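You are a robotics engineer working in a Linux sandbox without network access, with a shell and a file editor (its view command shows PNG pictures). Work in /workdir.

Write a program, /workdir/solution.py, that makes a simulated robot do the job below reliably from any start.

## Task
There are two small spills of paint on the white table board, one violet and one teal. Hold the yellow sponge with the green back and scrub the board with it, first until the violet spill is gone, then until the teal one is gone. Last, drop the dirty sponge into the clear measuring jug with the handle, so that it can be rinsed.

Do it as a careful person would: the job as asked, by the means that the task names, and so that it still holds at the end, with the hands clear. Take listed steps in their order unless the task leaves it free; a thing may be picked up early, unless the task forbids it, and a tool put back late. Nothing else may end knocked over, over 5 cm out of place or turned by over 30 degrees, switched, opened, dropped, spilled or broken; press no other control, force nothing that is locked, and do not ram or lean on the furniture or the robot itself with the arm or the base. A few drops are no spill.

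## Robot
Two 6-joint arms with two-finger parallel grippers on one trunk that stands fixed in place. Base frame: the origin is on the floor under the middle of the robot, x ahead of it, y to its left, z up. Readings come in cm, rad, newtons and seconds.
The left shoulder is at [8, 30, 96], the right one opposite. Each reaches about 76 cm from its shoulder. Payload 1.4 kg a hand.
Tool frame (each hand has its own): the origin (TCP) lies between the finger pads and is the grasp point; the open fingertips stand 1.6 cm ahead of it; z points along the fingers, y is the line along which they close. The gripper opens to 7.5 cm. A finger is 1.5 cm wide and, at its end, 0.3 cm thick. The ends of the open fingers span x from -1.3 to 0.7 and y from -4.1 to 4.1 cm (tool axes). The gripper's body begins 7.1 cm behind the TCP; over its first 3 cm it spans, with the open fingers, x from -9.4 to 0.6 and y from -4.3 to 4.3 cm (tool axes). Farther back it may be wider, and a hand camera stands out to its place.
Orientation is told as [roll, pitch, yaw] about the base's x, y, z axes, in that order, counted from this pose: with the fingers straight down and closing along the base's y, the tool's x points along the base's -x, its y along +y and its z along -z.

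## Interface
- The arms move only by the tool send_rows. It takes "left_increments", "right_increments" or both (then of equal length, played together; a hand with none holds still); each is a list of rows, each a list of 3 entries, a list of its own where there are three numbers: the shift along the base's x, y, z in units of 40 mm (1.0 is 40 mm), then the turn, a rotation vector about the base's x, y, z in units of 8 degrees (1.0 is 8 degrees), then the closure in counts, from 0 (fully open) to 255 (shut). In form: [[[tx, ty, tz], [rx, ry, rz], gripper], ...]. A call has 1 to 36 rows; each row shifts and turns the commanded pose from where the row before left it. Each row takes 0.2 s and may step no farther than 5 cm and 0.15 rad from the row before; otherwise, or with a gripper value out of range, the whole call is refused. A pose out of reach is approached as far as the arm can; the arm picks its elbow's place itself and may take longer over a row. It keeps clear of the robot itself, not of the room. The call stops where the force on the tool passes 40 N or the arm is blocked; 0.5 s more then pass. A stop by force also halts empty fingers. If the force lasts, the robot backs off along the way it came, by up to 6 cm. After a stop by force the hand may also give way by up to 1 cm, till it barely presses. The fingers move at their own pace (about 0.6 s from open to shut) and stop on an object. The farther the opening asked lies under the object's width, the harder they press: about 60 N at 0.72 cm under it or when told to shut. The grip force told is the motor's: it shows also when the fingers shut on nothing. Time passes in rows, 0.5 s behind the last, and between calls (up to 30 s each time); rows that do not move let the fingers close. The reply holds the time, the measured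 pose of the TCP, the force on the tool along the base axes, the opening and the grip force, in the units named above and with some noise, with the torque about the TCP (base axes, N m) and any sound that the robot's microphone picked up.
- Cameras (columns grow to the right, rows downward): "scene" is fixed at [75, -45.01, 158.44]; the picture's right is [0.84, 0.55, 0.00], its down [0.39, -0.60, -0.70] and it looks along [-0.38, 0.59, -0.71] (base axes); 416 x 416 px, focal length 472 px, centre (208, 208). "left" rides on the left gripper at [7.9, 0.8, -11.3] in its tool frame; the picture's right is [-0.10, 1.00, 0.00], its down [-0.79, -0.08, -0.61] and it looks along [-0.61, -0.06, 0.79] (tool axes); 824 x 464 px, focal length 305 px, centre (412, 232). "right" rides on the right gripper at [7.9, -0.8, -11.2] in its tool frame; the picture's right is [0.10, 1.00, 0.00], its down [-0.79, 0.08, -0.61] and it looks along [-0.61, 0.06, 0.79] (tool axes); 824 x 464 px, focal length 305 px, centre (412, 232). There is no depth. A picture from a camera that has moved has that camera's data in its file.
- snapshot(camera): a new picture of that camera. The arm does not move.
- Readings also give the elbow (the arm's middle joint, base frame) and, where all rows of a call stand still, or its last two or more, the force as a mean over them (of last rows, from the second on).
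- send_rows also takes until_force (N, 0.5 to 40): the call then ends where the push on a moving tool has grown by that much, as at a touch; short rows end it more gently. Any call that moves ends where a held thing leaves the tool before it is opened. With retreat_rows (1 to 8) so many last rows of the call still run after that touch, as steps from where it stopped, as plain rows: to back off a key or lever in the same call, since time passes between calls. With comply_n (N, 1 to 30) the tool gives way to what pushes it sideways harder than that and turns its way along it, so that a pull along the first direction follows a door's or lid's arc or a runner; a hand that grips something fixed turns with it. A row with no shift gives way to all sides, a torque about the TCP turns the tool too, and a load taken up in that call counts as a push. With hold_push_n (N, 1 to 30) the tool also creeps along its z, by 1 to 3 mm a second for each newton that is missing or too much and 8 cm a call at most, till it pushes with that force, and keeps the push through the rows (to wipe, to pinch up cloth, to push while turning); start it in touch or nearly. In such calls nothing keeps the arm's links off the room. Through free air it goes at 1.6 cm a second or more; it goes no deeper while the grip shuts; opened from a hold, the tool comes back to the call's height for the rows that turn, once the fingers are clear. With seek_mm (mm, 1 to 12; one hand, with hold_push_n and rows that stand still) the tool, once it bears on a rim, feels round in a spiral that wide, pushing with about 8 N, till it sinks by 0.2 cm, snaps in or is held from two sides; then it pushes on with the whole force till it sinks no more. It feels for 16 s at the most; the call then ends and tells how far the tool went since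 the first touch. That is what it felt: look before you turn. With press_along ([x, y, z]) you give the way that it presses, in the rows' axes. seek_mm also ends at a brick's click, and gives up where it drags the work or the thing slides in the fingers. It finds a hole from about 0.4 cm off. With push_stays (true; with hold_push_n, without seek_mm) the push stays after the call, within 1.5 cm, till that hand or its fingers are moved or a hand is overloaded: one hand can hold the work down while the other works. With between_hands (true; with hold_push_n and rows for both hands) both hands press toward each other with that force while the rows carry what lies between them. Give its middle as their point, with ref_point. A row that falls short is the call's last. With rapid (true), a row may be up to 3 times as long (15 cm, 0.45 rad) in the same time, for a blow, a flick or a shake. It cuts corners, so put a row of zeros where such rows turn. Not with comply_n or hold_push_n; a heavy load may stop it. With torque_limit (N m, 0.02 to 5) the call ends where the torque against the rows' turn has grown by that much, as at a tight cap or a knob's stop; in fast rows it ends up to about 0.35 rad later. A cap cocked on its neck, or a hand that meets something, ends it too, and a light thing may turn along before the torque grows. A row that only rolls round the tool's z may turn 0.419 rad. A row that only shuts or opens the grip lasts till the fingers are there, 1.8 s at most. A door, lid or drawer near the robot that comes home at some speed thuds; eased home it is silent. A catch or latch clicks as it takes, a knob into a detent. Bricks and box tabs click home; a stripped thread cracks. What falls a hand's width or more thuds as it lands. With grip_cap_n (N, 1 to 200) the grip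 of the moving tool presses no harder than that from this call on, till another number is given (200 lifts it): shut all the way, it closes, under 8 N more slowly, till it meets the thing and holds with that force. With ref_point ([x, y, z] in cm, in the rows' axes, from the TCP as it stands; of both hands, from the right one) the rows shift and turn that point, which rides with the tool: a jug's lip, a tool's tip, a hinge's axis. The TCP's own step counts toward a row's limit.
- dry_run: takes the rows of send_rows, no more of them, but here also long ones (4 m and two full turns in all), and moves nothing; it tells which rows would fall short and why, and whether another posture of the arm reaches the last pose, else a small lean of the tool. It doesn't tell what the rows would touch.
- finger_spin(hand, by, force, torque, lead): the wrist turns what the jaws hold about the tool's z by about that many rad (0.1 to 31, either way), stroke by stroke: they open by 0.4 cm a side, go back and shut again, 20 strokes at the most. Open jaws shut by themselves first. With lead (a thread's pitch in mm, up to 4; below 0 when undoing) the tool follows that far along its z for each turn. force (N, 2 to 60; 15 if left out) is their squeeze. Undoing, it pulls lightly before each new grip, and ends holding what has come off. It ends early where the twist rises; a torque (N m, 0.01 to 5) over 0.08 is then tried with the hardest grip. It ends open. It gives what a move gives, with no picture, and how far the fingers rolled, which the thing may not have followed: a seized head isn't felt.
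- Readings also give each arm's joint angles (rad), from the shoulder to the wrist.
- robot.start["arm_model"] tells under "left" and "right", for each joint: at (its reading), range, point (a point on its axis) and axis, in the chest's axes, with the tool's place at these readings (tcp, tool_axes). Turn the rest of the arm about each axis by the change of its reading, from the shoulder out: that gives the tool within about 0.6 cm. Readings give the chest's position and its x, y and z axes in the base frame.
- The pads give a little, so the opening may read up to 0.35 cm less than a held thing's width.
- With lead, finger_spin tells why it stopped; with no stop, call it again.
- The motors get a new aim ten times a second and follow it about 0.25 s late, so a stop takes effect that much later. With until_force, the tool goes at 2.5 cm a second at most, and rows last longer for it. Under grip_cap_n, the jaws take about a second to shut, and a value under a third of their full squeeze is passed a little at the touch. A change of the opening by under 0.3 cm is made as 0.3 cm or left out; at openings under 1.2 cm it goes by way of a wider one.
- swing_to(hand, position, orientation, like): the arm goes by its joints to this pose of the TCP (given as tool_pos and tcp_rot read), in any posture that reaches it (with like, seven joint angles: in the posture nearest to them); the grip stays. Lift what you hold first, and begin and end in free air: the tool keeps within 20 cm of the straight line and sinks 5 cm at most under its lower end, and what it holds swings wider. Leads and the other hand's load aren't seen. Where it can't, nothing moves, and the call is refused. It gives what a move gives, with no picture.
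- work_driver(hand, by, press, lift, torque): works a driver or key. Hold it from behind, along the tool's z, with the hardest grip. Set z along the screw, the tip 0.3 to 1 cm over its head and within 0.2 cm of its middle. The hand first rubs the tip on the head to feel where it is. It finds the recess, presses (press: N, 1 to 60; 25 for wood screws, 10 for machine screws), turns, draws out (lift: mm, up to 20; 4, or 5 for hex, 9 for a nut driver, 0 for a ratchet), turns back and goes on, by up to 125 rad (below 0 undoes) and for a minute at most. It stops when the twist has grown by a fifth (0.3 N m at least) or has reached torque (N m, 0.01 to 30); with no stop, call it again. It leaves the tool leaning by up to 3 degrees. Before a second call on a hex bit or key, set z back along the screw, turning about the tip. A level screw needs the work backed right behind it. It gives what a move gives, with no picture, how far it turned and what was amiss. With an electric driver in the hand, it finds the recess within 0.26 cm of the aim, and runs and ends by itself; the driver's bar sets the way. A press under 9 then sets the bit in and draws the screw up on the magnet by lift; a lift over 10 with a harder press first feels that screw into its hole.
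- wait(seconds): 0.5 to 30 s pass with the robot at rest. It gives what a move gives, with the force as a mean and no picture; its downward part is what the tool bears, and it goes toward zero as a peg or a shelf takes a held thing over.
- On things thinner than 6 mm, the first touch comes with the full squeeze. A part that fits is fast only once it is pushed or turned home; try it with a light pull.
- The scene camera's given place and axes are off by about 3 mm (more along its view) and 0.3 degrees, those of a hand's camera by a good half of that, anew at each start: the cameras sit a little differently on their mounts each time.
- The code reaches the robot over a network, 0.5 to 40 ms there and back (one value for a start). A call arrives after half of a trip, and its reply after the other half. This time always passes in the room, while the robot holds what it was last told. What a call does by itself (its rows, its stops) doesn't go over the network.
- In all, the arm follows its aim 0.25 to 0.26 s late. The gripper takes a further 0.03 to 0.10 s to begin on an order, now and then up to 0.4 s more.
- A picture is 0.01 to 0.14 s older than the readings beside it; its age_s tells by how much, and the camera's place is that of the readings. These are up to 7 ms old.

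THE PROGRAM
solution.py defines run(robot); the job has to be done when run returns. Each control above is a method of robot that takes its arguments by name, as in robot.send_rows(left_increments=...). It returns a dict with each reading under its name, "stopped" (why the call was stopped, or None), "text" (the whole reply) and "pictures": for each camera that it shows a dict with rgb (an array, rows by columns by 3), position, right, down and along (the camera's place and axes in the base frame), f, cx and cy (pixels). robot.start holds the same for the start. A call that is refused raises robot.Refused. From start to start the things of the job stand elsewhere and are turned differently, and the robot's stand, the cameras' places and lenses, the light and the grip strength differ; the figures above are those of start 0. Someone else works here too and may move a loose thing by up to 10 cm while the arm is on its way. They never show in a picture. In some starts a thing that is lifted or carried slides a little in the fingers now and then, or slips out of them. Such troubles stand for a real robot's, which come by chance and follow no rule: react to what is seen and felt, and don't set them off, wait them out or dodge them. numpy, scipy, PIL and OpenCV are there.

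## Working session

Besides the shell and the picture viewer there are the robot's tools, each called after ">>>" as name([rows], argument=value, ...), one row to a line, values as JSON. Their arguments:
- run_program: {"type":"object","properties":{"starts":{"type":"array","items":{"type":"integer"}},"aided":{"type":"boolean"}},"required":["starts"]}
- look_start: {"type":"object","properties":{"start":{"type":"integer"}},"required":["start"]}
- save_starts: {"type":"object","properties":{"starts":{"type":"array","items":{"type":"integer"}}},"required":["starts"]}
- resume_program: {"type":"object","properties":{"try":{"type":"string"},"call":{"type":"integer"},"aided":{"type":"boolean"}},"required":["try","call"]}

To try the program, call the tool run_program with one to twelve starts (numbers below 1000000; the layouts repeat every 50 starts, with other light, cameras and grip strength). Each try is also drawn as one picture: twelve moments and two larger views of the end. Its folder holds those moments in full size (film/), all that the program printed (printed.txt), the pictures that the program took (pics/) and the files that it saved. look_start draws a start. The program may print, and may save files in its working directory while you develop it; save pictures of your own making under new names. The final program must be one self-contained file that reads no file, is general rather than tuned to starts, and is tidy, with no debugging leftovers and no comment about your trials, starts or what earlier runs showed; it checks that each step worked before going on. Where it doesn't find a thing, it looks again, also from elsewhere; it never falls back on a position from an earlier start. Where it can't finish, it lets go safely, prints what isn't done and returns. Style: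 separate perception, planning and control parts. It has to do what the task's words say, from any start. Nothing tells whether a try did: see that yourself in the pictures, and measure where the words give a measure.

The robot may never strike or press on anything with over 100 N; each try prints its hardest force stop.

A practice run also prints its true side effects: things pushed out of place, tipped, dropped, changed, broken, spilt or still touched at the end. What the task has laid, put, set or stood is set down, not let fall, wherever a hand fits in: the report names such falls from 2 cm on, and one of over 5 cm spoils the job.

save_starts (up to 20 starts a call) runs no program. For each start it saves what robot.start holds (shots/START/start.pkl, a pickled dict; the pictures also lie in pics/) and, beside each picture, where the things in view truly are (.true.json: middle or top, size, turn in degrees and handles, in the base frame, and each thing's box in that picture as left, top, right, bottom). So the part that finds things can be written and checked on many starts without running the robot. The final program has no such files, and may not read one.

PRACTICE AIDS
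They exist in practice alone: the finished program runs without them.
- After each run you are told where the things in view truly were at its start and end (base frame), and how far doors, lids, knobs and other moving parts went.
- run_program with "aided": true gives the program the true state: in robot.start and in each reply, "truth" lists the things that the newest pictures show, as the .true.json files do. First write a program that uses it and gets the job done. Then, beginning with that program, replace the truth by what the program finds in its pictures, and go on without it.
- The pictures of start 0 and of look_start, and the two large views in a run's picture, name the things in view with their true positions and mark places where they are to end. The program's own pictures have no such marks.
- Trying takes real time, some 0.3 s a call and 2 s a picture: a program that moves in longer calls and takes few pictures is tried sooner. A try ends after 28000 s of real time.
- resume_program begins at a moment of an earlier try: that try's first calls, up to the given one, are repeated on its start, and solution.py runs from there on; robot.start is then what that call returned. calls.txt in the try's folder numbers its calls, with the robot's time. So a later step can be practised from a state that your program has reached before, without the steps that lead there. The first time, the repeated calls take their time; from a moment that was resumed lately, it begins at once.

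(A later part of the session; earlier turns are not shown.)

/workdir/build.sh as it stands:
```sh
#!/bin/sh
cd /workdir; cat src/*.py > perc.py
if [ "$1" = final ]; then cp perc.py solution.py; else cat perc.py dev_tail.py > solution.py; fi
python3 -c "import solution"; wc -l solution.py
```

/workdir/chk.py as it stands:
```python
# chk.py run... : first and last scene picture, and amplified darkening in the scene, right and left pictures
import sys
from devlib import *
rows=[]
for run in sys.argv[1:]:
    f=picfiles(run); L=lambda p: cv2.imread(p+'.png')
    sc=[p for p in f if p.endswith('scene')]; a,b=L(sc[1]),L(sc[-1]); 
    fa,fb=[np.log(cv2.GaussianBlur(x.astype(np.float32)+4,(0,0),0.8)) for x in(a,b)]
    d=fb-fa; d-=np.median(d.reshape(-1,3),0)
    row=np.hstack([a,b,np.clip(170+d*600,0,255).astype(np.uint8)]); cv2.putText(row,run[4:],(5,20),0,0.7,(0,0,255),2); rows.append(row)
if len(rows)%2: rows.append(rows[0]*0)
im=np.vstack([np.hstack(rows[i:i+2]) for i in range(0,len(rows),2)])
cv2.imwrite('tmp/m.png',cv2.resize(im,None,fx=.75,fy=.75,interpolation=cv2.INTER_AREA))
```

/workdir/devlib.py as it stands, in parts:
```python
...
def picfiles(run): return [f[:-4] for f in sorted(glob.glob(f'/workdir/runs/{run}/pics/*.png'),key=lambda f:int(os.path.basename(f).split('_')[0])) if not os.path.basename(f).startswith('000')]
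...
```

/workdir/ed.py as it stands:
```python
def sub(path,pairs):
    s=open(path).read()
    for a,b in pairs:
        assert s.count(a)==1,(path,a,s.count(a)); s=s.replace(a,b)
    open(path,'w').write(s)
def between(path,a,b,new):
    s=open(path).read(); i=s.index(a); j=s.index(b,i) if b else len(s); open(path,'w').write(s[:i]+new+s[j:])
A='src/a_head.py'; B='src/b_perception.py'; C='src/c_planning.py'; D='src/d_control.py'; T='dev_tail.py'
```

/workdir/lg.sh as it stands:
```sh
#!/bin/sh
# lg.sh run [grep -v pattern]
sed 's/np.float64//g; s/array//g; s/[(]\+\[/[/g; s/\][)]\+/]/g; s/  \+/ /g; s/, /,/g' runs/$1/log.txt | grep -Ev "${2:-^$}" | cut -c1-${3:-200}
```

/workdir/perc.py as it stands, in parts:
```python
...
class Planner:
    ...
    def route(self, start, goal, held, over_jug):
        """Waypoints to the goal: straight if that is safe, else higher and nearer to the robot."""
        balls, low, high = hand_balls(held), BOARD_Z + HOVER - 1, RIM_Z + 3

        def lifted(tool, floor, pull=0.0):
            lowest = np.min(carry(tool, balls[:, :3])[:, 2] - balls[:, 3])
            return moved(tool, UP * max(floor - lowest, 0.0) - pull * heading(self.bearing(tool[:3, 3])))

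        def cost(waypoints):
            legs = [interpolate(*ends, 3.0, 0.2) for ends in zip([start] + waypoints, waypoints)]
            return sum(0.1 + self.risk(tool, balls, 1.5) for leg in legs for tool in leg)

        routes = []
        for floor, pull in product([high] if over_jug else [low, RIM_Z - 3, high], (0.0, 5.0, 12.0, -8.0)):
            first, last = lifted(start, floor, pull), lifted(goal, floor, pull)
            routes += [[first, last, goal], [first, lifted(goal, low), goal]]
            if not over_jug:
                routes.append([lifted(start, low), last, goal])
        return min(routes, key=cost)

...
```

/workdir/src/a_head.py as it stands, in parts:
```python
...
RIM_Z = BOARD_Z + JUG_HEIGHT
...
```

```bash
cd /workdir && ./build.sh && awk 'length>106 {print FILENAME": "FNR}' src/*.py; python3 -m pyflakes perc.py 2>/dev/null; python3 - <<'E'
import re,ast
s=open('perc.py').read()
t=ast.parse(s)
names=set()
for n in ast.walk(t):
    if isinstance(n,(ast.FunctionDef,ast.ClassDef)): names.add(n.name)
for n in t.body:
    if isinstance(n,ast.Assign):
        for x in ast.walk(n.targets[0]):
            if isinstance(x,ast.Name): names.add(x.id)
    if isinstance(n,(ast.Import,ast.ImportFrom)):
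        for a in n.names: names.add(a.asname or a.name)
for n in sorted(names):
    if len(re.findall(r'\b'+n+r'\b',s))<2: print('unused',n)
E
python3 chk.py 020_start20 020_start21 020_start22 020_start23 020_start24 020_start26 020_start28 020_start29
```

```text
1684 solution.py
src/c_planning.py: 249
unused run
```

View /workdir/tmp/m.png

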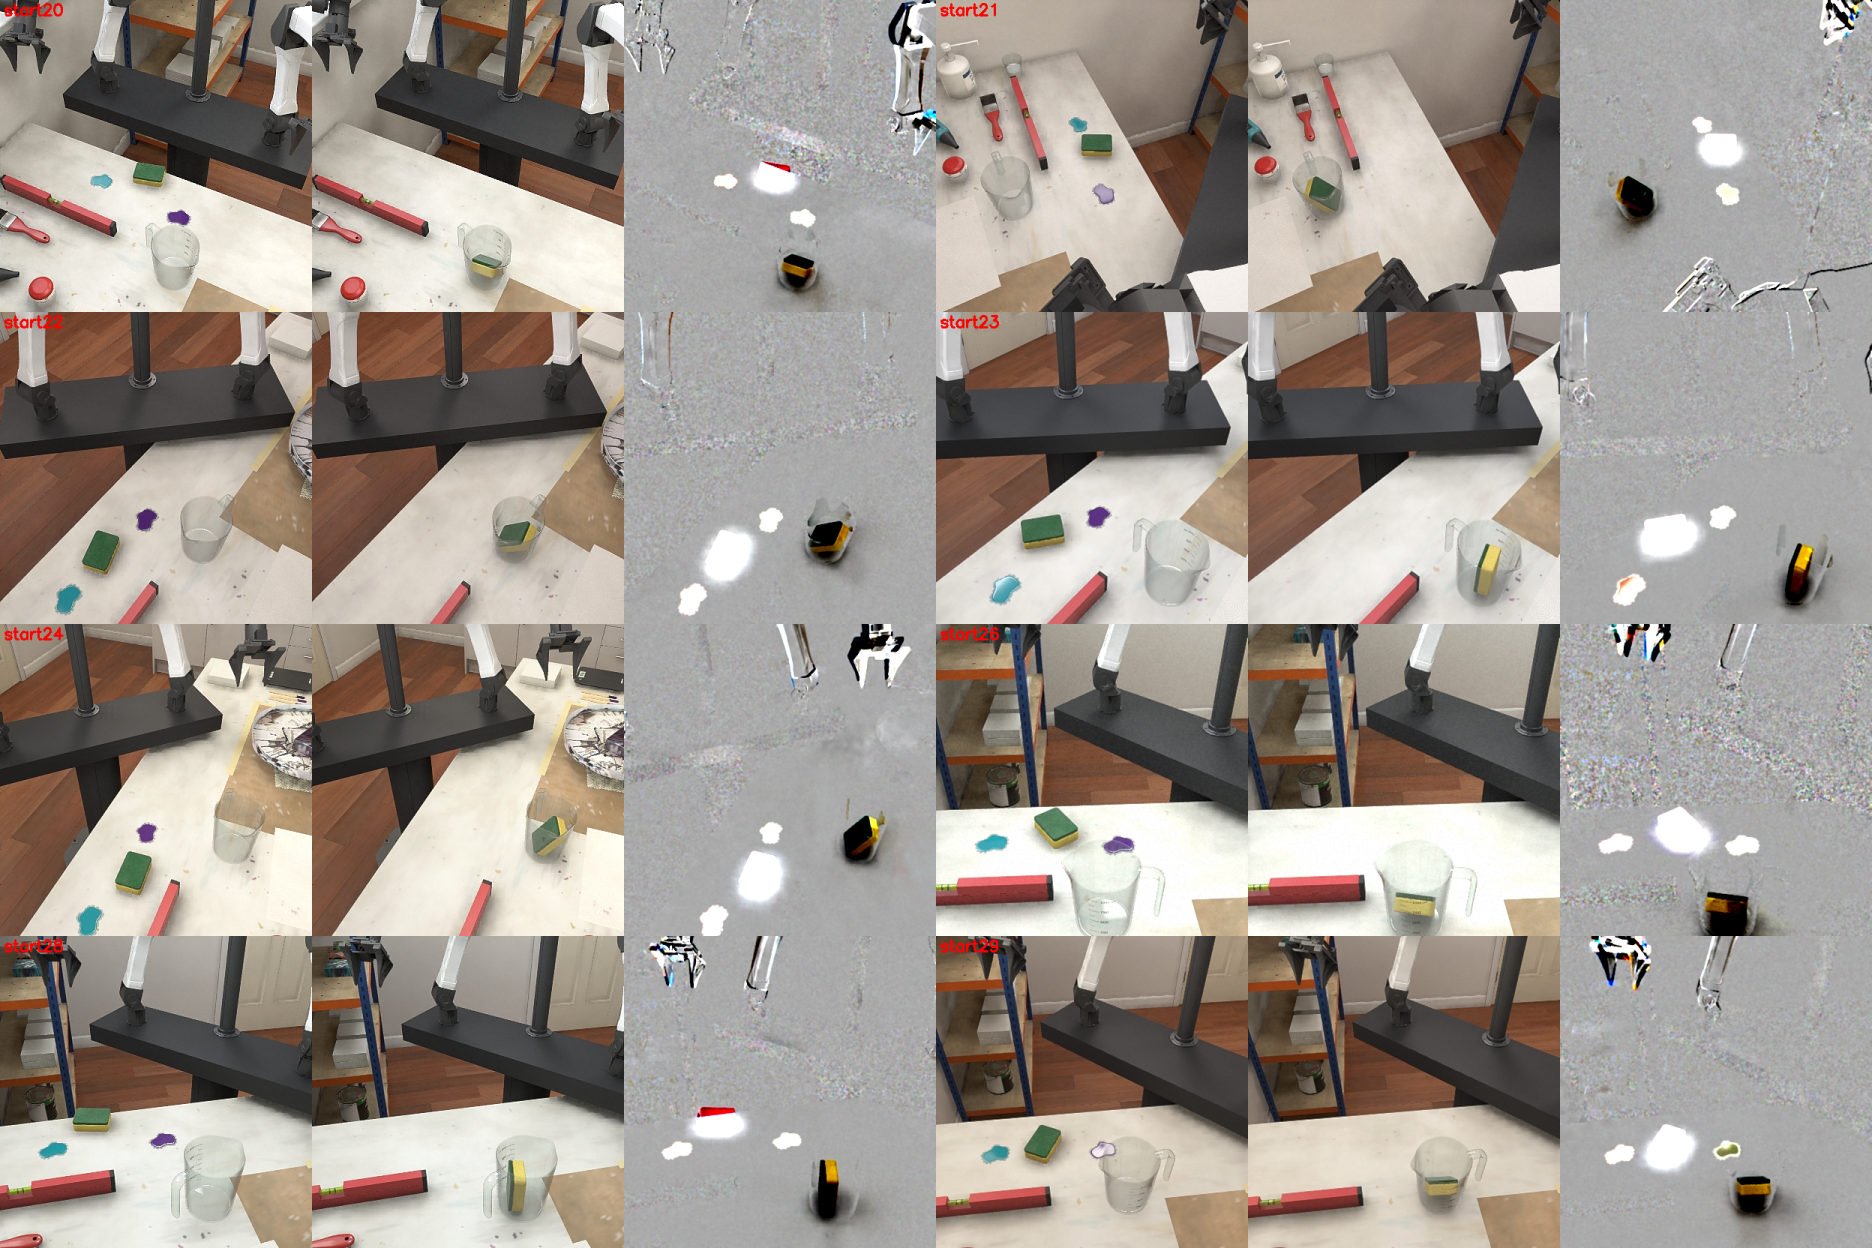

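```bash
cd /workdir && sed -n 249p src/c_planning.py; python3 - <<'E'
from devlib import *
run='020_start23'
f=picfiles(run); print([p.split('/')[-1] for p in f])
L=lambda p: cv2.imread(p+'.png')
sc=[p for p in f if p.endswith('scene')]; a,b=L(sc[1]),L(sc[-1])
fa,fb=[np.log(cv2.GaussianBlur(x.astype(np.float32)+4,(0,0),0.8)) for x in(a,b)]
d=fb-fa; d-=np.median(d.reshape(-1,3),0)
D=np.clip(170+d*1500,0,255).astype(np.uint8)
row=np.hstack([x[290:416,40:240] for x in (a,b,D)])
cv2.imwrite('tmp/m.png',cv2.resize(row,None,fx=3,fy=3,interpolation=cv2.INTER_CUBIC))
print(d[290:416,40:240].min((0,1)))
E
cat runs/020_start23/printed.txt
```

```text
        for floor, pull in product([high] if over_jug else [low, RIM_Z - 3, high], (0.0, 5.0, 12.0, -8.0)):
['001_scene', '008_scene', '009_right', '010_left', '013_right', '015_right', '018_right', '020_right', '022_right', '025_right', '027_right', '030_scene', '031_right', '032_left', '035_scene', '036_left', '038_right', '040_right', '046_right', '050_right', '053_right', '056_right', '059_right', '060_scene', '061_left', '063_right', '064_scene', '065_left', '095_right', '096_scene', '097_left', '099_right', '100_scene', '101_left', '103_right', '104_scene', '105_left', '133_right', '134_scene', '135_left', '137_right', '138_scene', '139_left', '142_right', '143_scene', '144_left', '147_scene', '148_left', '152_scene', '153_right', '154_left']
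[-0.13693666 -0.0775187  -0.03181791]
Both spills are gone and the sponge is in the jug.
```

View /workdir/tmp/m.png

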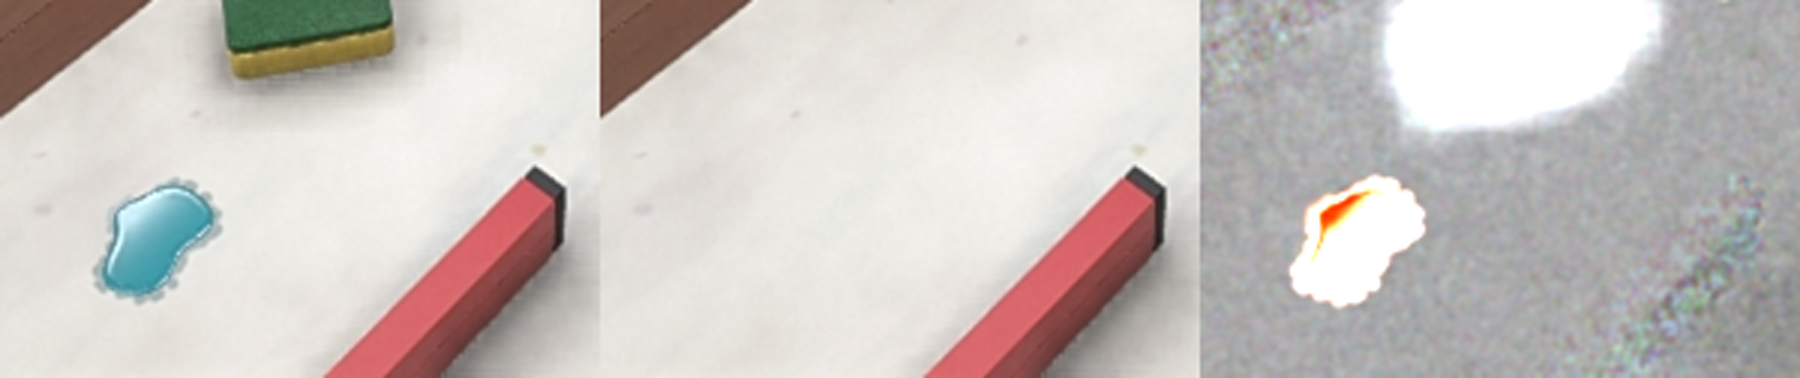

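```bash
cd /workdir && python3 - <<'E'
from ed import *
sub(C,[("""        routes = []
        for floor, pull in product([high] if over_jug else [low, RIM_Z - 3, high], (0.0, 5.0, 12.0, -8.0)):
""","""        routes, floors = [], [high] if over_jug else [low, RIM_Z - 3, high]
        for floor, pull in product(floors, (0.0, 5.0, 12.0, -8.0)):
""")])
E
./build.sh
```

```text
1684 solution.py
```

>>> run_program(starts=[622,609,624,620,625,604,606,618,613,627,631,600], aided=true)

```text
start 622: the program ran to its end; ended at 325 s after 192 calls; force stops 0; side effects: none; picture: runs/028_start622/film.png
truly, at the start (base frame, cm): sponge middle [48.7, -17.3, 77.6]; measuring jug middle [49.0, 9.2, 83.2], turned 127.0 degrees; wet bloom painting middle [35.0, 60.0, 83.6], turned -70.0 degrees; paint tray middle [30.0, 58.4, 81.1], turned to 0.0 degrees (shut 0.0, open 360.0); cream grip mat middle [33.8, 57.9, 76.2], turned -35.0 degrees; paper towel middle [72.3, 30.5, 76.0], its own corners [[52.6, 29.0, 76.1], [73.9, 10.8, 76.0], [92.0, 32.1, 76.0], [70.8, 50.2, 76.1]], 100% lying open; spirit level middle [73.9, -19.4, 78.6], turned -45.0 degrees
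truly, at the end (base frame, cm): sponge middle [50.1, 8.3, 80.9]; measuring jug middle [49.1, 9.3, 83.2], turned 127.0 degrees; wet bloom painting middle [35.0, 60.0, 83.6], turned -70.0 degrees; paint tray middle [30.0, 58.4, 81.1], turned to 0.0 degrees (shut 0.0, open 360.0); turntable middle [29.9, 58.1, 77.9], turned -45.0 degrees; cream grip mat middle [33.8, 57.9, 76.2], turned -35.0 degrees
truly, parts that move: paint tray turns from 0 (shut) to 360 (open) degrees: 0 at the start, 0 to 0 on the way, 0 at the end; dial turns from 0 (shut) to 355 (open) degrees: 0 at the start, 0 to 0 on the way, 0 at the end; gas knob of the torch turns from 0 (shut) to 90 (open) degrees: 0 at the start, 0 to 0 on the way, 0 at the end; igniter of the torch slides from 0 (shut) to 4 (open) mm: -0 at the start, -0 to -0 on the way, -0 at the end
Both spills are gone and the sponge is in the jug.

start 609: the program ran to its end; ended at 322 s after 205 calls; force stops 0; side effects: none; picture: runs/028_start609/film.png
truly, at the start (base frame, cm): sponge middle [47.2, -10.3, 77.6]; measuring jug middle [70.9, 15.6, 83.2], turned 136.0 degrees; paint tray middle [37.1, 65.5, 81.1], turned to 0.0 degrees (shut 0.0, open 360.0); cream grip mat middle [40.9, 65.0, 76.2], turned -35.0 degrees; paper towel middle [79.4, 37.6, 76.0], its own corners [[59.7, 36.0, 76.1], [80.9, 17.9, 76.0], [99.0, 39.1, 76.0], [77.8, 57.2, 76.1]], 100% lying open
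truly, at the end (base frame, cm): sponge middle [72.4, 14.3, 80.9]; measuring jug middle [70.9, 15.6, 83.2], turned 136.0 degrees; paint tray middle [37.1, 65.5, 81.1], turned to 0.0 degrees (shut 0.0, open 360.0); wet bloom painting middle [42.1, 67.0, 83.6], turned -70.0 degrees; turntable middle [37.0, 65.1, 77.9], turned -45.0 degrees; cream grip mat middle [40.9, 65.0, 76.2], turned -35.0 degrees
truly, parts that move: paint tray turns from 0 (shut) to 360 (open) degrees: 0 at the start, 0 to 0 on the way, 0 at the end; dial turns from 0 (shut) to 355 (open) degrees: 0 at the start, 0 to 0 on the way, 0 at the end; medium pump slides from 0 (shut) to 13 (open) mm: -0 at the start, -0 to -0 on the way, -0 at the end; gas knob of the torch turns from 0 (shut) to 90 (open) degrees: 0 at the start, 0 to 0 on the way, 0 at the end; spray cleaner trigger turns from 0 (shut) to 20 (open) degrees: -0 at the start, -0 to -0 on the way, -0 at the end
Setback: this hold does not reach the jug
Both spills are gone and the sponge is in the jug.

start 624: the program ran to its end; ended at 241 s after 150 calls; force stops 0; side effects: none; picture: runs/028_start624/film.png
truly, at the start (base frame, cm): sponge middle [59.0, -5.8, 77.6]; measuring jug middle [59.7, 21.4, 83.2], turned 163.0 degrees; paint tray middle [37.1, 65.5, 81.1], turned to 0.0 degrees (shut 0.0, open 360.0); cream grip mat middle [40.9, 65.0, 76.2], turned -35.0 degrees; wet bloom painting middle [42.1, 67.0, 83.6], turned -70.0 degrees; paper towel middle [79.4, 37.6, 76.0], its own corners [[59.7, 36.0, 76.1], [80.9, 17.9, 76.0], [99.0, 39.1, 76.0], [77.8, 57.2, 76.1]], 100% lying open
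truly, at the end (base frame, cm): sponge middle [59.9, 20.3, 81.2]; measuring jug middle [59.7, 21.4, 83.2], turned 163.0 degrees; paint tray middle [37.1, 65.5, 81.1], turned to 0.0 degrees (shut 0.0, open 360.0); wet bloom painting middle [42.1, 67.0, 83.6], turned -70.0 degrees; turntable middle [37.0, 65.1, 77.9], turned -45.0 degrees; cream grip mat middle [40.9, 65.0, 76.2], turned -35.0 degrees
truly, parts that move: paint tray turns from 0 (shut) to 360 (open) degrees: 0 at the start, 0 to 0 on the way, 0 at the end; dial turns from 0 (shut) to 355 (open) degrees: 0 at the start, 0 to 0 on the way, 0 at the end; medium pump slides from 0 (shut) to 13 (open) mm: -0 at the start, -0 to -0 on the way, -0 at the end; gas knob of the torch turns from 0 (shut) to 90 (open) degrees: 0 at the start, 0 to 0 on the way, 0 at the end; igniter of the torch slides from 0 (shut) to 4 (open) mm: -0 at the start, -0 to -0 on the way, -0 at the end
Both spills are gone and the sponge is in the jug.

start 620: the program ran to its end; ended at 206 s after 131 calls; force stops 0; side effects: none; picture: runs/028_start620/film.png
truly, at the start (base frame, cm): sponge middle [30.1, -1.9, 77.6]; measuring jug middle [56.7, 17.7, 83.2], turned -111.0 degrees; spirit level middle [53.5, -21.0, 78.6], turned -90.0 degrees; cup of varnish middle [52.0, -48.0, 79.6], turned -90.0 degrees; flat brush middle [64.0, -28.0, 76.8], turned -90.0 degrees; medium pump middle [70.1, -46.0, 93.9], slid to -0.0 (shut 0.0, open 1.3); jug of pouring medium middle [72.0, -46.0, 83.3], turned -90.0 degrees; blower switch middle [82.0, -26.9, 81.4], slid to 0.0 (shut 0.0, open 1.4); paint blower middle [80.5, -24.1, 78.5], turned -62.0 degrees; dial middle [78.0, -8.0, 80.8], turned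 to 0.0 degrees (shut 0.0, open 355.0)
truly, at the end (base frame, cm): sponge middle [57.5, 18.9, 80.9]; measuring jug middle [56.7, 17.7, 83.2], turned -111.0 degrees; cup of varnish middle [52.0, -48.0, 79.6], turned -90.0 degrees; spirit level middle [53.5, -21.0, 78.6], turned -90.0 degrees; medium pump middle [70.1, -46.0, 93.9], slid to -0.0 (shut 0.0, open 1.3)
truly, parts that move: medium pump slides from 0 (shut) to 13 (open) mm: -0 at the start, -0 to -0 on the way, -0 at the end; blower switch slides from 0 (shut) to 14 (open) mm: 0 at the start, 0 to 0 on the way, 0 at the end; dial turns from 0 (shut) to 355 (open) degrees: 0 at the start, 0 to 0 on the way, 0 at the end; gas knob of the torch turns from 0 (shut) to 90 (open) degrees: 0 at the start, 0 to 0 on the way, 0 at the end; igniter of the torch slides from 0 (shut) to 4 (open) mm: -0 at the start, -0 to -0 on the way, -0 at the end
Both spills are gone and the sponge is in the jug.

start 625: the program ran to its end; ended at 274 s after 168 calls; force stops 0; side effects: none; picture: runs/028_start625/film.png
truly, at the start (base frame, cm): sponge middle [30.8, -4.0, 77.6]; measuring jug middle [62.9, 17.2, 83.2], turned -118.0 degrees; spirit level middle [53.5, -21.0, 78.6], turned -90.0 degrees; cup of varnish middle [52.0, -48.0, 79.6], turned -90.0 degrees; flat brush middle [64.0, -28.0, 76.8], turned -90.0 degrees; jug of pouring medium middle [72.0, -46.0, 83.3], turned -90.0 degrees; blower switch middle [82.0, -26.9, 81.4], slid to 0.0 (shut 0.0, open 1.4); paint blower middle [80.5, -24.1, 78.5], turned -62.0 degrees; dial middle [78.0, -8.0, 80.8], turned to 0.0 degrees (shut 0.0, open 355.0)
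truly, at the end (base frame, cm): sponge middle [64.3, 18.4, 81.1]; measuring jug middle [62.9, 17.2, 83.2], turned -118.0 degrees; cup of varnish middle [52.0, -48.0, 79.6], turned -90.0 degrees; spirit level middle [53.5, -21.0, 78.6], turned -90.0 degrees; medium pump middle [70.1, -46.0, 93.9], slid to -0.0 (shut 0.0, open 1.3)
truly, parts that move: blower switch slides from 0 (shut) to 14 (open) mm: 0 at the start, 0 to 0 on the way, 0 at the end; dial turns from 0 (shut) to 355 (open) degrees: 0 at the start, 0 to 0 on the way, 0 at the end; medium pump slides from 0 (shut) to 13 (open) mm: -0 at the start, -0 to -0 on the way, -0 at the end; gas knob of the torch turns from 0 (shut) to 90 (open) degrees: 0 at the start, 0 to 0 on the way, 0 at the end; igniter of the torch slides from 0 (shut) to 4 (open) mm: -0 at the start, -0 to -0 on the way, -0 at the end
Both spills are gone and the sponge is in the jug.

start 604: the program ran to its end; ended at 215 s after 137 calls; force stops 0; side effects: none; picture: runs/028_start604/film.png
truly, at the start (base frame, cm): sponge middle [47.6, -8.8, 77.6]; measuring jug middle [47.2, 12.9, 83.2], turned -118.0 degrees; paper towel middle [68.8, 34.0, 76.0], its own corners [[49.1, 32.5, 76.1], [70.3, 14.4, 76.0], [88.4, 35.6, 76.0], [67.2, 53.7, 76.1]], 100% lying open; spirit level middle [70.4, -15.9, 78.6], turned -45.0 degrees; cream grip mat middle [30.3, 61.4, 76.2], turned -35.0 degrees; paint tray middle [26.5, 61.9, 81.1], turned to 0.0 degrees (shut 0.0, open 360.0); dial middle [78.5, 10.6, 80.8], turned to 0.0 degrees (shut 0.0, open 355.0); timer middle [78.5, 10.6, 77.7], turned -45.0 degrees
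truly, at the end (base frame, cm): sponge middle [49.0, 16.5, 80.9]; measuring jug middle [47.8, 15.2, 83.2], turned -127.0 degrees; wet bloom painting middle [31.5, 63.5, 83.6], turned -70.0 degrees; paint tray middle [26.5, 61.9, 81.1], turned to 0.0 degrees (shut 0.0, open 360.0); cream grip mat middle [30.3, 61.4, 76.2], turned -35.0 degrees
truly, parts that move: paint tray turns from 0 (shut) to 360 (open) degrees: 0 at the start, 0 to 0 on the way, 0 at the end; dial turns from 0 (shut) to 355 (open) degrees: 0 at the start, 0 to 0 on the way, 0 at the end; gas knob of the torch turns from 0 (shut) to 90 (open) degrees: 0 at the start, 0 to 0 on the way, 0 at the end; igniter of the torch slides from 0 (shut) to 4 (open) mm: -0 at the start, -0 to -0 on the way, -0 at the end
Both spills are gone and the sponge is in the jug.

start 606: the program ran to its end; ended at 205 s after 129 calls; force stops 0; side effects: none; picture: runs/028_start606/film.png
truly, at the start (base frame, cm): sponge middle [49.4, -11.5, 77.6]; measuring jug middle [53.3, 13.1, 83.2], turned 38.0 degrees; paper towel middle [68.8, 34.0, 76.0], its own corners [[49.1, 32.5, 76.1], [70.3, 14.4, 76.0], [88.4, 35.6, 76.0], [67.2, 53.7, 76.1]], 100% lying open; wet bloom painting middle [31.5, 63.5, 83.6], turned -70.0 degrees; spirit level middle [70.4, -15.9, 78.6], turned -45.0 degrees; cream grip mat middle [30.3, 61.4, 76.2], turned -35.0 degrees; paint tray middle [26.5, 61.9, 81.1], turned to 0.0 degrees (shut 0.0, open 360.0); dial middle [78.5, 10.6, 80.8], turned to 0.0 degrees (shut 0.0, open 355.0); timer middle [78.5, 10.6, 77.7], turned -45.0 degrees
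truly, at the end (base frame, cm): sponge middle [51.9, 12.5, 81.3]; measuring jug middle [53.3, 13.1, 83.2], turned 38.0 degrees; wet bloom painting middle [31.5, 63.5, 83.6], turned -70.0 degrees; paint tray middle [26.5, 61.9, 81.1], turned to 0.0 degrees (shut 0.0, open 360.0); cream grip mat middle [30.3, 61.4, 76.2], turned -35.0 degrees
truly, parts that move: paint tray turns from 0 (shut) to 360 (open) degrees: 0 at the start, 0 to 0 on the way, 0 at the end; dial turns from 0 (shut) to 355 (open) degrees: 0 at the start, 0 to 0 on the way, 0 at the end; gas knob of the torch turns from 0 (shut) to 90 (open) degrees: 0 at the start, 0 to 0 on the way, 0 at the end; igniter of the torch slides from 0 (shut) to 4 (open) mm: -0 at the start, -0 to -0 on the way, -0 at the end; spray cleaner trigger turns from 0 (shut) to 20 (open) degrees: -0 at the start, -0 to -0 on the way, -0 at the end
Both spills are gone and the sponge is in the jug.

start 618: the program ran to its end; ended at 204 s after 129 calls; force stops 0; side effects: none; picture: runs/028_start618/film.png
truly, at the start (base frame, cm): sponge middle [54.1, 0.9, 77.6]; measuring jug middle [58.8, 20.0, 83.2], turned 57.0 degrees; paper towel middle [75.8, 41.1, 76.0], its own corners [[56.2, 39.6, 76.1], [77.4, 21.4, 76.0], [95.5, 42.7, 76.0], [74.3, 60.8, 76.1]], 100% lying open; paint tray middle [33.6, 69.0, 81.1], turned to 0.0 degrees (shut 0.0, open 360.0); cream grip mat middle [37.3, 68.5, 76.2], turned -35.0 degrees; wet bloom painting middle [38.5, 70.6, 83.6], turned -70.0 degrees; spirit level middle [77.4, -8.8, 78.6], turned -45.0 degrees
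truly, at the end (base frame, cm): sponge middle [57.7, 19.0, 81.1]; measuring jug middle [58.8, 20.0, 83.2], turned 58.0 degrees; paint tray middle [33.6, 69.0, 81.1], turned to 0.0 degrees (shut 0.0, open 360.0); wet bloom painting middle [38.5, 70.6, 83.6], turned -70.0 degrees; turntable middle [33.4, 68.7, 77.9], turned -45.0 degrees; cream grip mat middle [37.3, 68.5, 76.2], turned -35.0 degrees
truly, parts that move: paint tray turns from 0 (shut) to 360 (open) degrees: 0 at the start, 0 to 0 on the way, 0 at the end; dial turns from 0 (shut) to 355 (open) degrees: 0 at the start, 0 to 0 on the way, 0 at the end; medium pump slides from 0 (shut) to 13 (open) mm: -0 at the start, -0 to -0 on the way, -0 at the end; gas knob of the torch turns from 0 (shut) to 90 (open) degrees: 0 at the start, 0 to 0 on the way, 0 at the end; igniter of the torch slides from 0 (shut) to 4 (open) mm: -0 at the start, -0 to -0 on the way, -0 at the end
Both spills are gone and the sponge is in the jug.

start 613: the program ran to its end; ended at 206 s after 125 calls; force stops 0; side effects: none; picture: runs/028_start613/film.png
truly, at the start (base frame, cm): sponge middle [45.6, -8.6, 77.6]; measuring jug middle [50.3, 20.4, 83.2], turned -136.0 degrees; paper towel middle [68.8, 41.1, 76.0], its own corners [[49.1, 39.6, 76.1], [70.3, 21.4, 76.0], [88.4, 42.7, 76.0], [67.2, 60.8, 76.1]], 100% lying open; spirit level middle [70.4, -8.8, 78.6], turned -45.0 degrees; cream grip mat middle [30.3, 68.5, 76.2], turned -35.0 degrees; wet bloom painting middle [31.5, 70.6, 83.6], turned -70.0 degrees; dial middle [78.5, 17.7, 80.8], turned to 0.0 degrees (shut 0.0, open 355.0); paint tray middle [26.5, 69.0, 81.1], turned to 0.0 degrees (shut 0.0, open 360.0); timer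 middle [78.5, 17.7, 77.7], turned -45.0 degrees
truly, at the end (base frame, cm): sponge middle [51.3, 21.9, 81.0]; measuring jug middle [50.3, 20.4, 83.2], turned -136.0 degrees; wet bloom painting middle [31.5, 70.6, 83.6], turned -70.0 degrees; paint tray middle [26.5, 69.0, 81.1], turned to 0.0 degrees (shut 0.0, open 360.0); cream grip mat middle [30.3, 68.5, 76.2], turned -35.0 degrees
truly, parts that move: dial turns from 0 (shut) to 355 (open) degrees: 0 at the start, 0 to 0 on the way, 0 at the end; paint tray turns from 0 (shut) to 360 (open) degrees: 0 at the start, 0 to 0 on the way, 0 at the end; medium pump slides from 0 (shut) to 13 (open) mm: -0 at the start, -0 to -0 on the way, -0 at the end; gas knob of the torch turns from 0 (shut) to 90 (open) degrees: 0 at the start, 0 to 0 on the way, 0 at the end; igniter of the torch slides from 0 (shut) to 4 (open) mm: -0 at the start, -0 to -0 on the way, -0 at the end; spray cleaner trigger turns from 0 (shut) to 20 (open) degrees: -0 at the start, -0 to -0 on the way, -0 at the end
Both spills are gone and the sponge is in the jug.

start 627: the program ran to its end; ended at 305 s after 177 calls; force stops 0; side effects: none; picture: runs/028_start627/film.png
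truly, at the start (base frame, cm): sponge middle [24.2, -38.4, 77.6]; measuring jug middle [47.9, -16.3, 83.2], turned -22.0 degrees; spirit level middle [43.5, -56.0, 78.6], turned -90.0 degrees; paint tray middle [67.5, 30.0, 81.1], turned to 0.0 degrees (shut 0.0, open 360.0); turntable middle [67.2, 29.9, 77.9], turned -90.0 degrees; dial middle [68.0, -43.0, 80.8], turned to 0.0 degrees (shut 0.0, open 355.0); cream grip mat middle [69.8, 27.0, 76.2], turned -80.0 degrees; wet bloom painting middle [72.2, 27.7, 83.6], turned -115.0 degrees; timer middle [68.0, -43.0, 77.7], turned -90.0 degrees; flat brush middle [54.0, -63.0, 76.8], turned -90.0 degrees; magenta-tipped stir stick middle [56.5, 63.5, 76.1], turned -4.0 degrees; paper towel middle [77.7, -19.6, 76.0], its own corners [[62.7, -6.7, 76.1], [64.9, -34.6, 76.0], [92.7, -32.4, 76.0], [90.5, -4.6, 76.1]], 100% lying open; violet-tipped stir stick middle [57.0, 66.5, 76.1], turned 2.0 degrees; black-tipped stir stick middle [56.0, 69.7, 76.1], turned -1.0 degrees
truly, at the end (base frame, cm): sponge middle [46.6, -16.1, 81.1]; measuring jug middle [47.9, -16.3, 83.2], turned -22.0 degrees; spirit level middle [43.5, -56.0, 78.6], turned -90.0 degrees
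truly, parts that move: paint tray turns from 0 (shut) to 360 (open) degrees: 0 at the start, 0 to 0 on the way, 0 at the end; dial turns from 0 (shut) to 355 (open) degrees: 0 at the start, 0 to 0 on the way, 0 at the end; medium pump slides from 0 (shut) to 13 (open) mm: -0 at the start, -0 to -0 on the way, -0 at the end; gas knob of the torch turns from 0 (shut) to 90 (open) degrees: 0 at the start, 0 to 0 on the way, 0 at the end
Both spills are gone and the sponge is in the jug.

start 631: the program ran to its end; ended at 213 s after 136 calls; force stops 0; side effects: none; picture: runs/028_start631/film.png
truly, at the start (base frame, cm): sponge middle [49.0, -7.4, 77.6]; measuring jug middle [61.6, 17.1, 83.2], turned -152.0 degrees; paper towel middle [75.8, 41.1, 76.0], its own corners [[56.2, 39.6, 76.1], [77.4, 21.4, 76.0], [95.5, 42.7, 76.0], [74.3, 60.8, 76.1]], 100% lying open; paint tray middle [33.6, 69.0, 81.1], turned to 0.0 degrees (shut 0.0, open 360.0); cream grip mat middle [37.3, 68.5, 76.2], turned -35.0 degrees; spirit level middle [77.4, -8.8, 78.6], turned -45.0 degrees
truly, at the end (base frame, cm): sponge middle [63.5, 17.5, 81.2]; measuring jug middle [61.6, 17.1, 83.2], turned -152.0 degrees; paint tray middle [33.6, 69.0, 81.1], turned to 0.0 degrees (shut 0.0, open 360.0); wet bloom painting middle [38.5, 70.6, 83.6], turned -70.0 degrees; cream grip mat middle [37.3, 68.5, 76.2], turned -35.0 degrees
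truly, parts that move: paint tray turns from 0 (shut) to 360 (open) degrees: 0 at the start, 0 to 0 on the way, 0 at the end; dial turns from 0 (shut) to 355 (open) degrees: 0 at the start, 0 to 0 on the way, 0 at the end; medium pump slides from 0 (shut) to 13 (open) mm: -0 at the start, -0 to -0 on the way, -0 at the end; gas knob of the torch turns from 0 (shut) to 90 (open) degrees: 0 at the start, 0 to 0 on the way, 0 at the end; igniter of the torch slides from 0 (shut) to 4 (open) mm: -0 at the start, -0 to -0 on the way, -0 at the end; spray cleaner trigger turns from 0 (shut) to 20 (open) degrees: -0 at the start, -0 to -0 on the way, -0 at the end
Both spills are gone and the sponge is in the jug.

start 600: the program ran to its end; ended at 204 s after 129 calls; force stops 0; side effects: none; picture: runs/028_start600/film.png
truly, at the start (base frame, cm): sponge middle [45.1, -10.6, 77.6]; measuring jug middle [54.5, 22.4, 83.2], turned 75.0 degrees; paper towel middle [72.3, 44.7, 76.0], its own corners [[52.6, 43.1, 76.1], [73.9, 25.0, 76.0], [92.0, 46.2, 76.0], [70.8, 64.3, 76.1]], 100% lying open; spirit level middle [73.9, -5.3, 78.6], turned -45.0 degrees; dial middle [82.0, 21.2, 80.8], turned to 0.0 degrees (shut 0.0, open 355.0); cream grip mat middle [33.8, 72.0, 76.2], turned -35.0 degrees; paint tray middle [30.0, 72.5, 81.1], turned to 0.0 degrees (shut 0.0, open 360.0); wet bloom painting middle [35.0, 74.1, 83.6], turned -70.0 degrees; timer middle [82.0, 21.2, 77.7], turned -45.0 degrees
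truly, at the end (base frame, cm): sponge middle [52.5, 20.3, 81.1]; measuring jug middle [54.5, 22.4, 83.2], turned 75.0 degrees; paint tray middle [30.0, 72.5, 81.1], turned to 0.0 degrees (shut 0.0, open 360.0); wet bloom painting middle [35.0, 74.1, 83.6], turned -70.0 degrees; cream grip mat middle [33.8, 72.0, 76.2], turned -35.0 degrees
truly, parts that move: dial turns from 0 (shut) to 355 (open) degrees: 0 at the start, 0 to 0 on the way, 0 at the end; paint tray turns from 0 (shut) to 360 (open) degrees: 0 at the start, 0 to 0 on the way, 0 at the end; blower switch slides from 0 (shut) to 14 (open) mm: 0 at the start, 0 to 0 on the way, 0 at the end; medium pump slides from 0 (shut) to 13 (open) mm: -0 at the start, -0 to -0 on the way, -0 at the end; gas knob of the torch turns from 0 (shut) to 90 (open) degrees: 0 at the start, 0 to 0 on the way, 0 at the end
Both spills are gone and the sponge is in the jug.
```

```bash
cd /workdir; ./lg.sh 028_start604 'calib|track none' 230
```

```text
 0.0 1 jug [47.45,13.93],[ 0,356],13) true [ 47.88 14.18 -118. ] [('0_scene',0.87,[47.4,13.9]]
 0.0 2 SHORT 11 the arm can: row 10 (row 10: joint 4 at its end (1 is at the shoulder); short by 1.4 cm and 0.0 rad)
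 3.4 3 SHORT 11 the arm can: row 10 (row 10: joint 4 at its end (1 is at the shoulder); short by 1.5 cm and 0.0 rad)
 11.7 5 park [[ 30.,-42.,106.],[20.,30.],[ 30.,42.,106.],[-20.,45.]]
 11.7 8 jug [47.44,14.04],[108,112],2) true [ 47.88 14.18 -118. ] [('1_scene',0.9,[47.4,13.9],('2_right',0.58,[47.1,13.3],('3_left',0.7,[47.4,14.6]]
 11.7 8 park [[ 30.,-42.,106.],[20.,30.],[ 30.,42.,106.],[-20.,45.]]
 11.7 8 survey rinsing False sponge [47.14,-8.91,77.6 ],[0.,0.,1.] true [47.6 -8.8 77.6] {'violet': [36.41,-1.51],True),'teal': [ 54.72,-22.64],True)}
 41.6 24 park [[ 30.,-42.,106.],[20.,30.],[ 30.,42.,106.],[-20.,30.]]
 41.6 27 jug [47.47,13.96],[108,112],2) true [ 47.88 14.18 -118. ] [('11_scene',0.89,[47.5,14. ],('12_right',0.63,[47.4,13.9],('13_left',0.79,[47.9,14.5]]
 41.6 27 park [[ 30.,-42.,106.],[20.,30.],[ 30.,42.,106.],[-20.,30.]]
 41.6 27 survey rinsing False sponge [47.14,-8.91,77.6 ],[0.,0.,1.] true [47.6 -8.8 77.6] {'violet': [36.41,-1.51],True),'teal': [ 54.72,-22.64],True)}
 41.6 27 choose right 0.2 [47.14 -8.91 78.4 ] [83. 24. 0.] shift None clutter 2.1
 48.1 30 jug [47.48,14.01],[108,308],11) true [ 47.88 14.18 -118. ] [('14_scene',0.87,[47.5,14. ],('15_left',0.81,[47.6,14.5]]
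 60.9 46 closed in err in tool [ 0.1 0.12 -0.14] seen-plan [ 0.12 -0.64 0.32] seen-true [-0.34 -0.75 0.32]
 64.6 49 hold 3.35 8.4 held [0.43 0. 1.19] seen [0.4 0.22 1.6 ] pitch 21 ag 0.89 21_right est-true [-0.1 -0.47 0.19] tcp [47.23 -9.55 86.05] [84. 24. 2.]
 67.5 52 hold 3.35 8.7 held [0.43 0. 1.19] seen [0.39 0.23 1.63] pitch 21 ag 0.89 22_right est-true [-0.11 -0.64 0.11] tcp [ 49.36 -16.63 87.77] [67. 24. 0.]
 67.5 54 jug [47.5 ,14.01],[108,292],10) true [ 47.88 14.18 -118. ] [('23_scene',0.88,[47.4,13.9],('24_left',0.8,[47.8,14.6]]
 70.7 56 hold 3.35 8.7 held [0.43 0. 1.19] seen [0.39 0.28 1.61] pitch 21 ag 0.88 25_right est-true [-0.3 -0.37 0.24] tcp [36.52 -1.73 86.1 ] [43. 24. -1.]
 70.7 58 jug [47.49,14.01],[240,292],6) true [ 47.88 14.18 -118. ] [('26_scene',0.85,[47.5,14. ],('27_left',0.81,[47.7,14.5]]
 81.1 69 down [ 0.26 0.37 -0.43] F [-3.0,-1.9,10.7] [43. 24. -0.]
 81.1 69 spiral [4.5 4.5 4.5 4.5 4.5 4.5 4.5 4.5 4.5 4.5 4.5 4.5] 0.0
126.1 82 hold 3.35 8.3 held [0.43 0. 1.19] seen [0.43 0.24 1.54] pitch 24 ag 0.89 28_right est-true [-0.14 -0.57 -0.08] tcp [ 49.43 -16.66 87.78] [67. 24. 0.]
126.1 84 jug [48.19,16.29],[228,240],4) true [ 48.67 16.26 -127. ] [('29_scene',0.88,[48.2,16.2],('30_left',0.78,[48.5,16.7]]
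126.1 84 remains violet [] insight 1.00 ['22_right','23_scene','28_right','29_scene']
132.1 86 hold 3.35 8.3 held [0.43 0. 1.19] seen [0.45 0.37 1.52] pitch 24 ag 0.88 31_right est-true [-0.29 -0.05 0.14] tcp [ 35.16 -25.38 87.5 ] [-66. 24. 1.]
132.1 88 jug [48.21,16.22],[232,240],3) true [ 48.67 16.26 -127. ] [('32_scene',0.89,[48.2,16.2],('33_left',0.78,[48.5,16.6]]
136.0 90 hold 3.35 8.2 held [0.43 0. 1.19] seen [0.45 0.2 1.57] pitch 25 ag 0.89 34_right est-true [-0.4 -0.39 -0.1 ] tcp [ 54.49 -22.8 86.25] [ 8. 25. -0.]
136.0 92 jug [48.21,16.22],[228,236],3) true [ 48.67 16.26 -127. ] [('35_scene',0.89,[48.2,16.2],('36_left',0.78,[48.5,16.7]]
146.3 103 down [ 0.36 0.09 -0.88] F [-3.8,-0.4,7.9] [ 9. 24. 0.]
146.3 103 spiral [4.5 4.5 4.5 4.5 4.5 4.5 4.5 4.5 4.5 4.5 4.5 4.5] 0.0
192.1 116 hold 3.35 7.8 held [0.43 0. 1.19] seen [0.43 0.37 1.55] pitch 24 ag 0.88 37_right est-true [-0.3 0.1 0.16] tcp [ 34.57 -25.6 87.92] [-66. 25. -1.]
192.1 118 jug [48.21,16.22],[232,240],3) true [ 48.67 16.26 -127. ] [('38_scene',0.89,[48.2,16.2],('39_left',0.78,[48.6,16.5]]
192.1 118 remains teal [] insight 1.00 ['31_right','32_scene','37_right','38_scene']
197.4 120 hold 3.35 8.8 held [0.43 0. 1.19] seen [0.68 0.29 1.88] pitch 31 ag 0.87 40_right est-true [-0.02 -0.25 -0.16] tcp [ 43.82 14.81 103.97] [-91. 90. 103.]
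197.4 122 jug [48.12,16.22],[232,240],3) true [ 48.67 16.26 -127. ] [('41_scene',0.88,[48.1,16.2],('42_left',0.79,[48.5,16.6]]
201.3 125 hold 3.35 8.3 held [0.43 0. 1.19] seen [0.69 0.18 1.9 ] pitch 31 ag 0.87 43_right est-true [ 0.02 -0.4 0.02] tcp [47.76 16.35 97.85] [-1. 90. 13.]
201.3 127 jug [48.13,16.13],[ 0,344],12) true [ 48.67 16.26 -127. ] [('44_scene',0.89,[48.1,16.1],('45_left',0.83,[48.5,16.6]]
204.5 131 jug [48.11,16.2 ],[ 0,356],39) true [ 48.67 16.26 -127. ] [('46_scene',0.9,[48.1,16.2],('47_left',0.66,[48.5,16.6]]
206.8 132 release right [47.85 16.23 93.82] [-144. 89. 156.]
214.8 134 park [[ 30.,-42.,106.],[20.,30.],[ 30.,42.,106.],[-20.,30.]]
214.8 137 jug [48.43,16.08],[232,236],2) true [ 48.67 16.36 -127. ] [('48_scene',0.83,[48.4,16.1],('49_right',0.55,[48. ,16.1],('50_left',0.77,[48.3,16.7]]
214.8 137 injug True [('48_scene',[0.4],('49_right',[0.5],('50_left',[4.8,0.7]] true [49. 16.5 80.9]
214.8 137 survey rinsing True sponge None true [49. 16.5 80.9] {'violet': [36.41,-1.51],True),'teal': [ 54.72,-22.64],True)}
```

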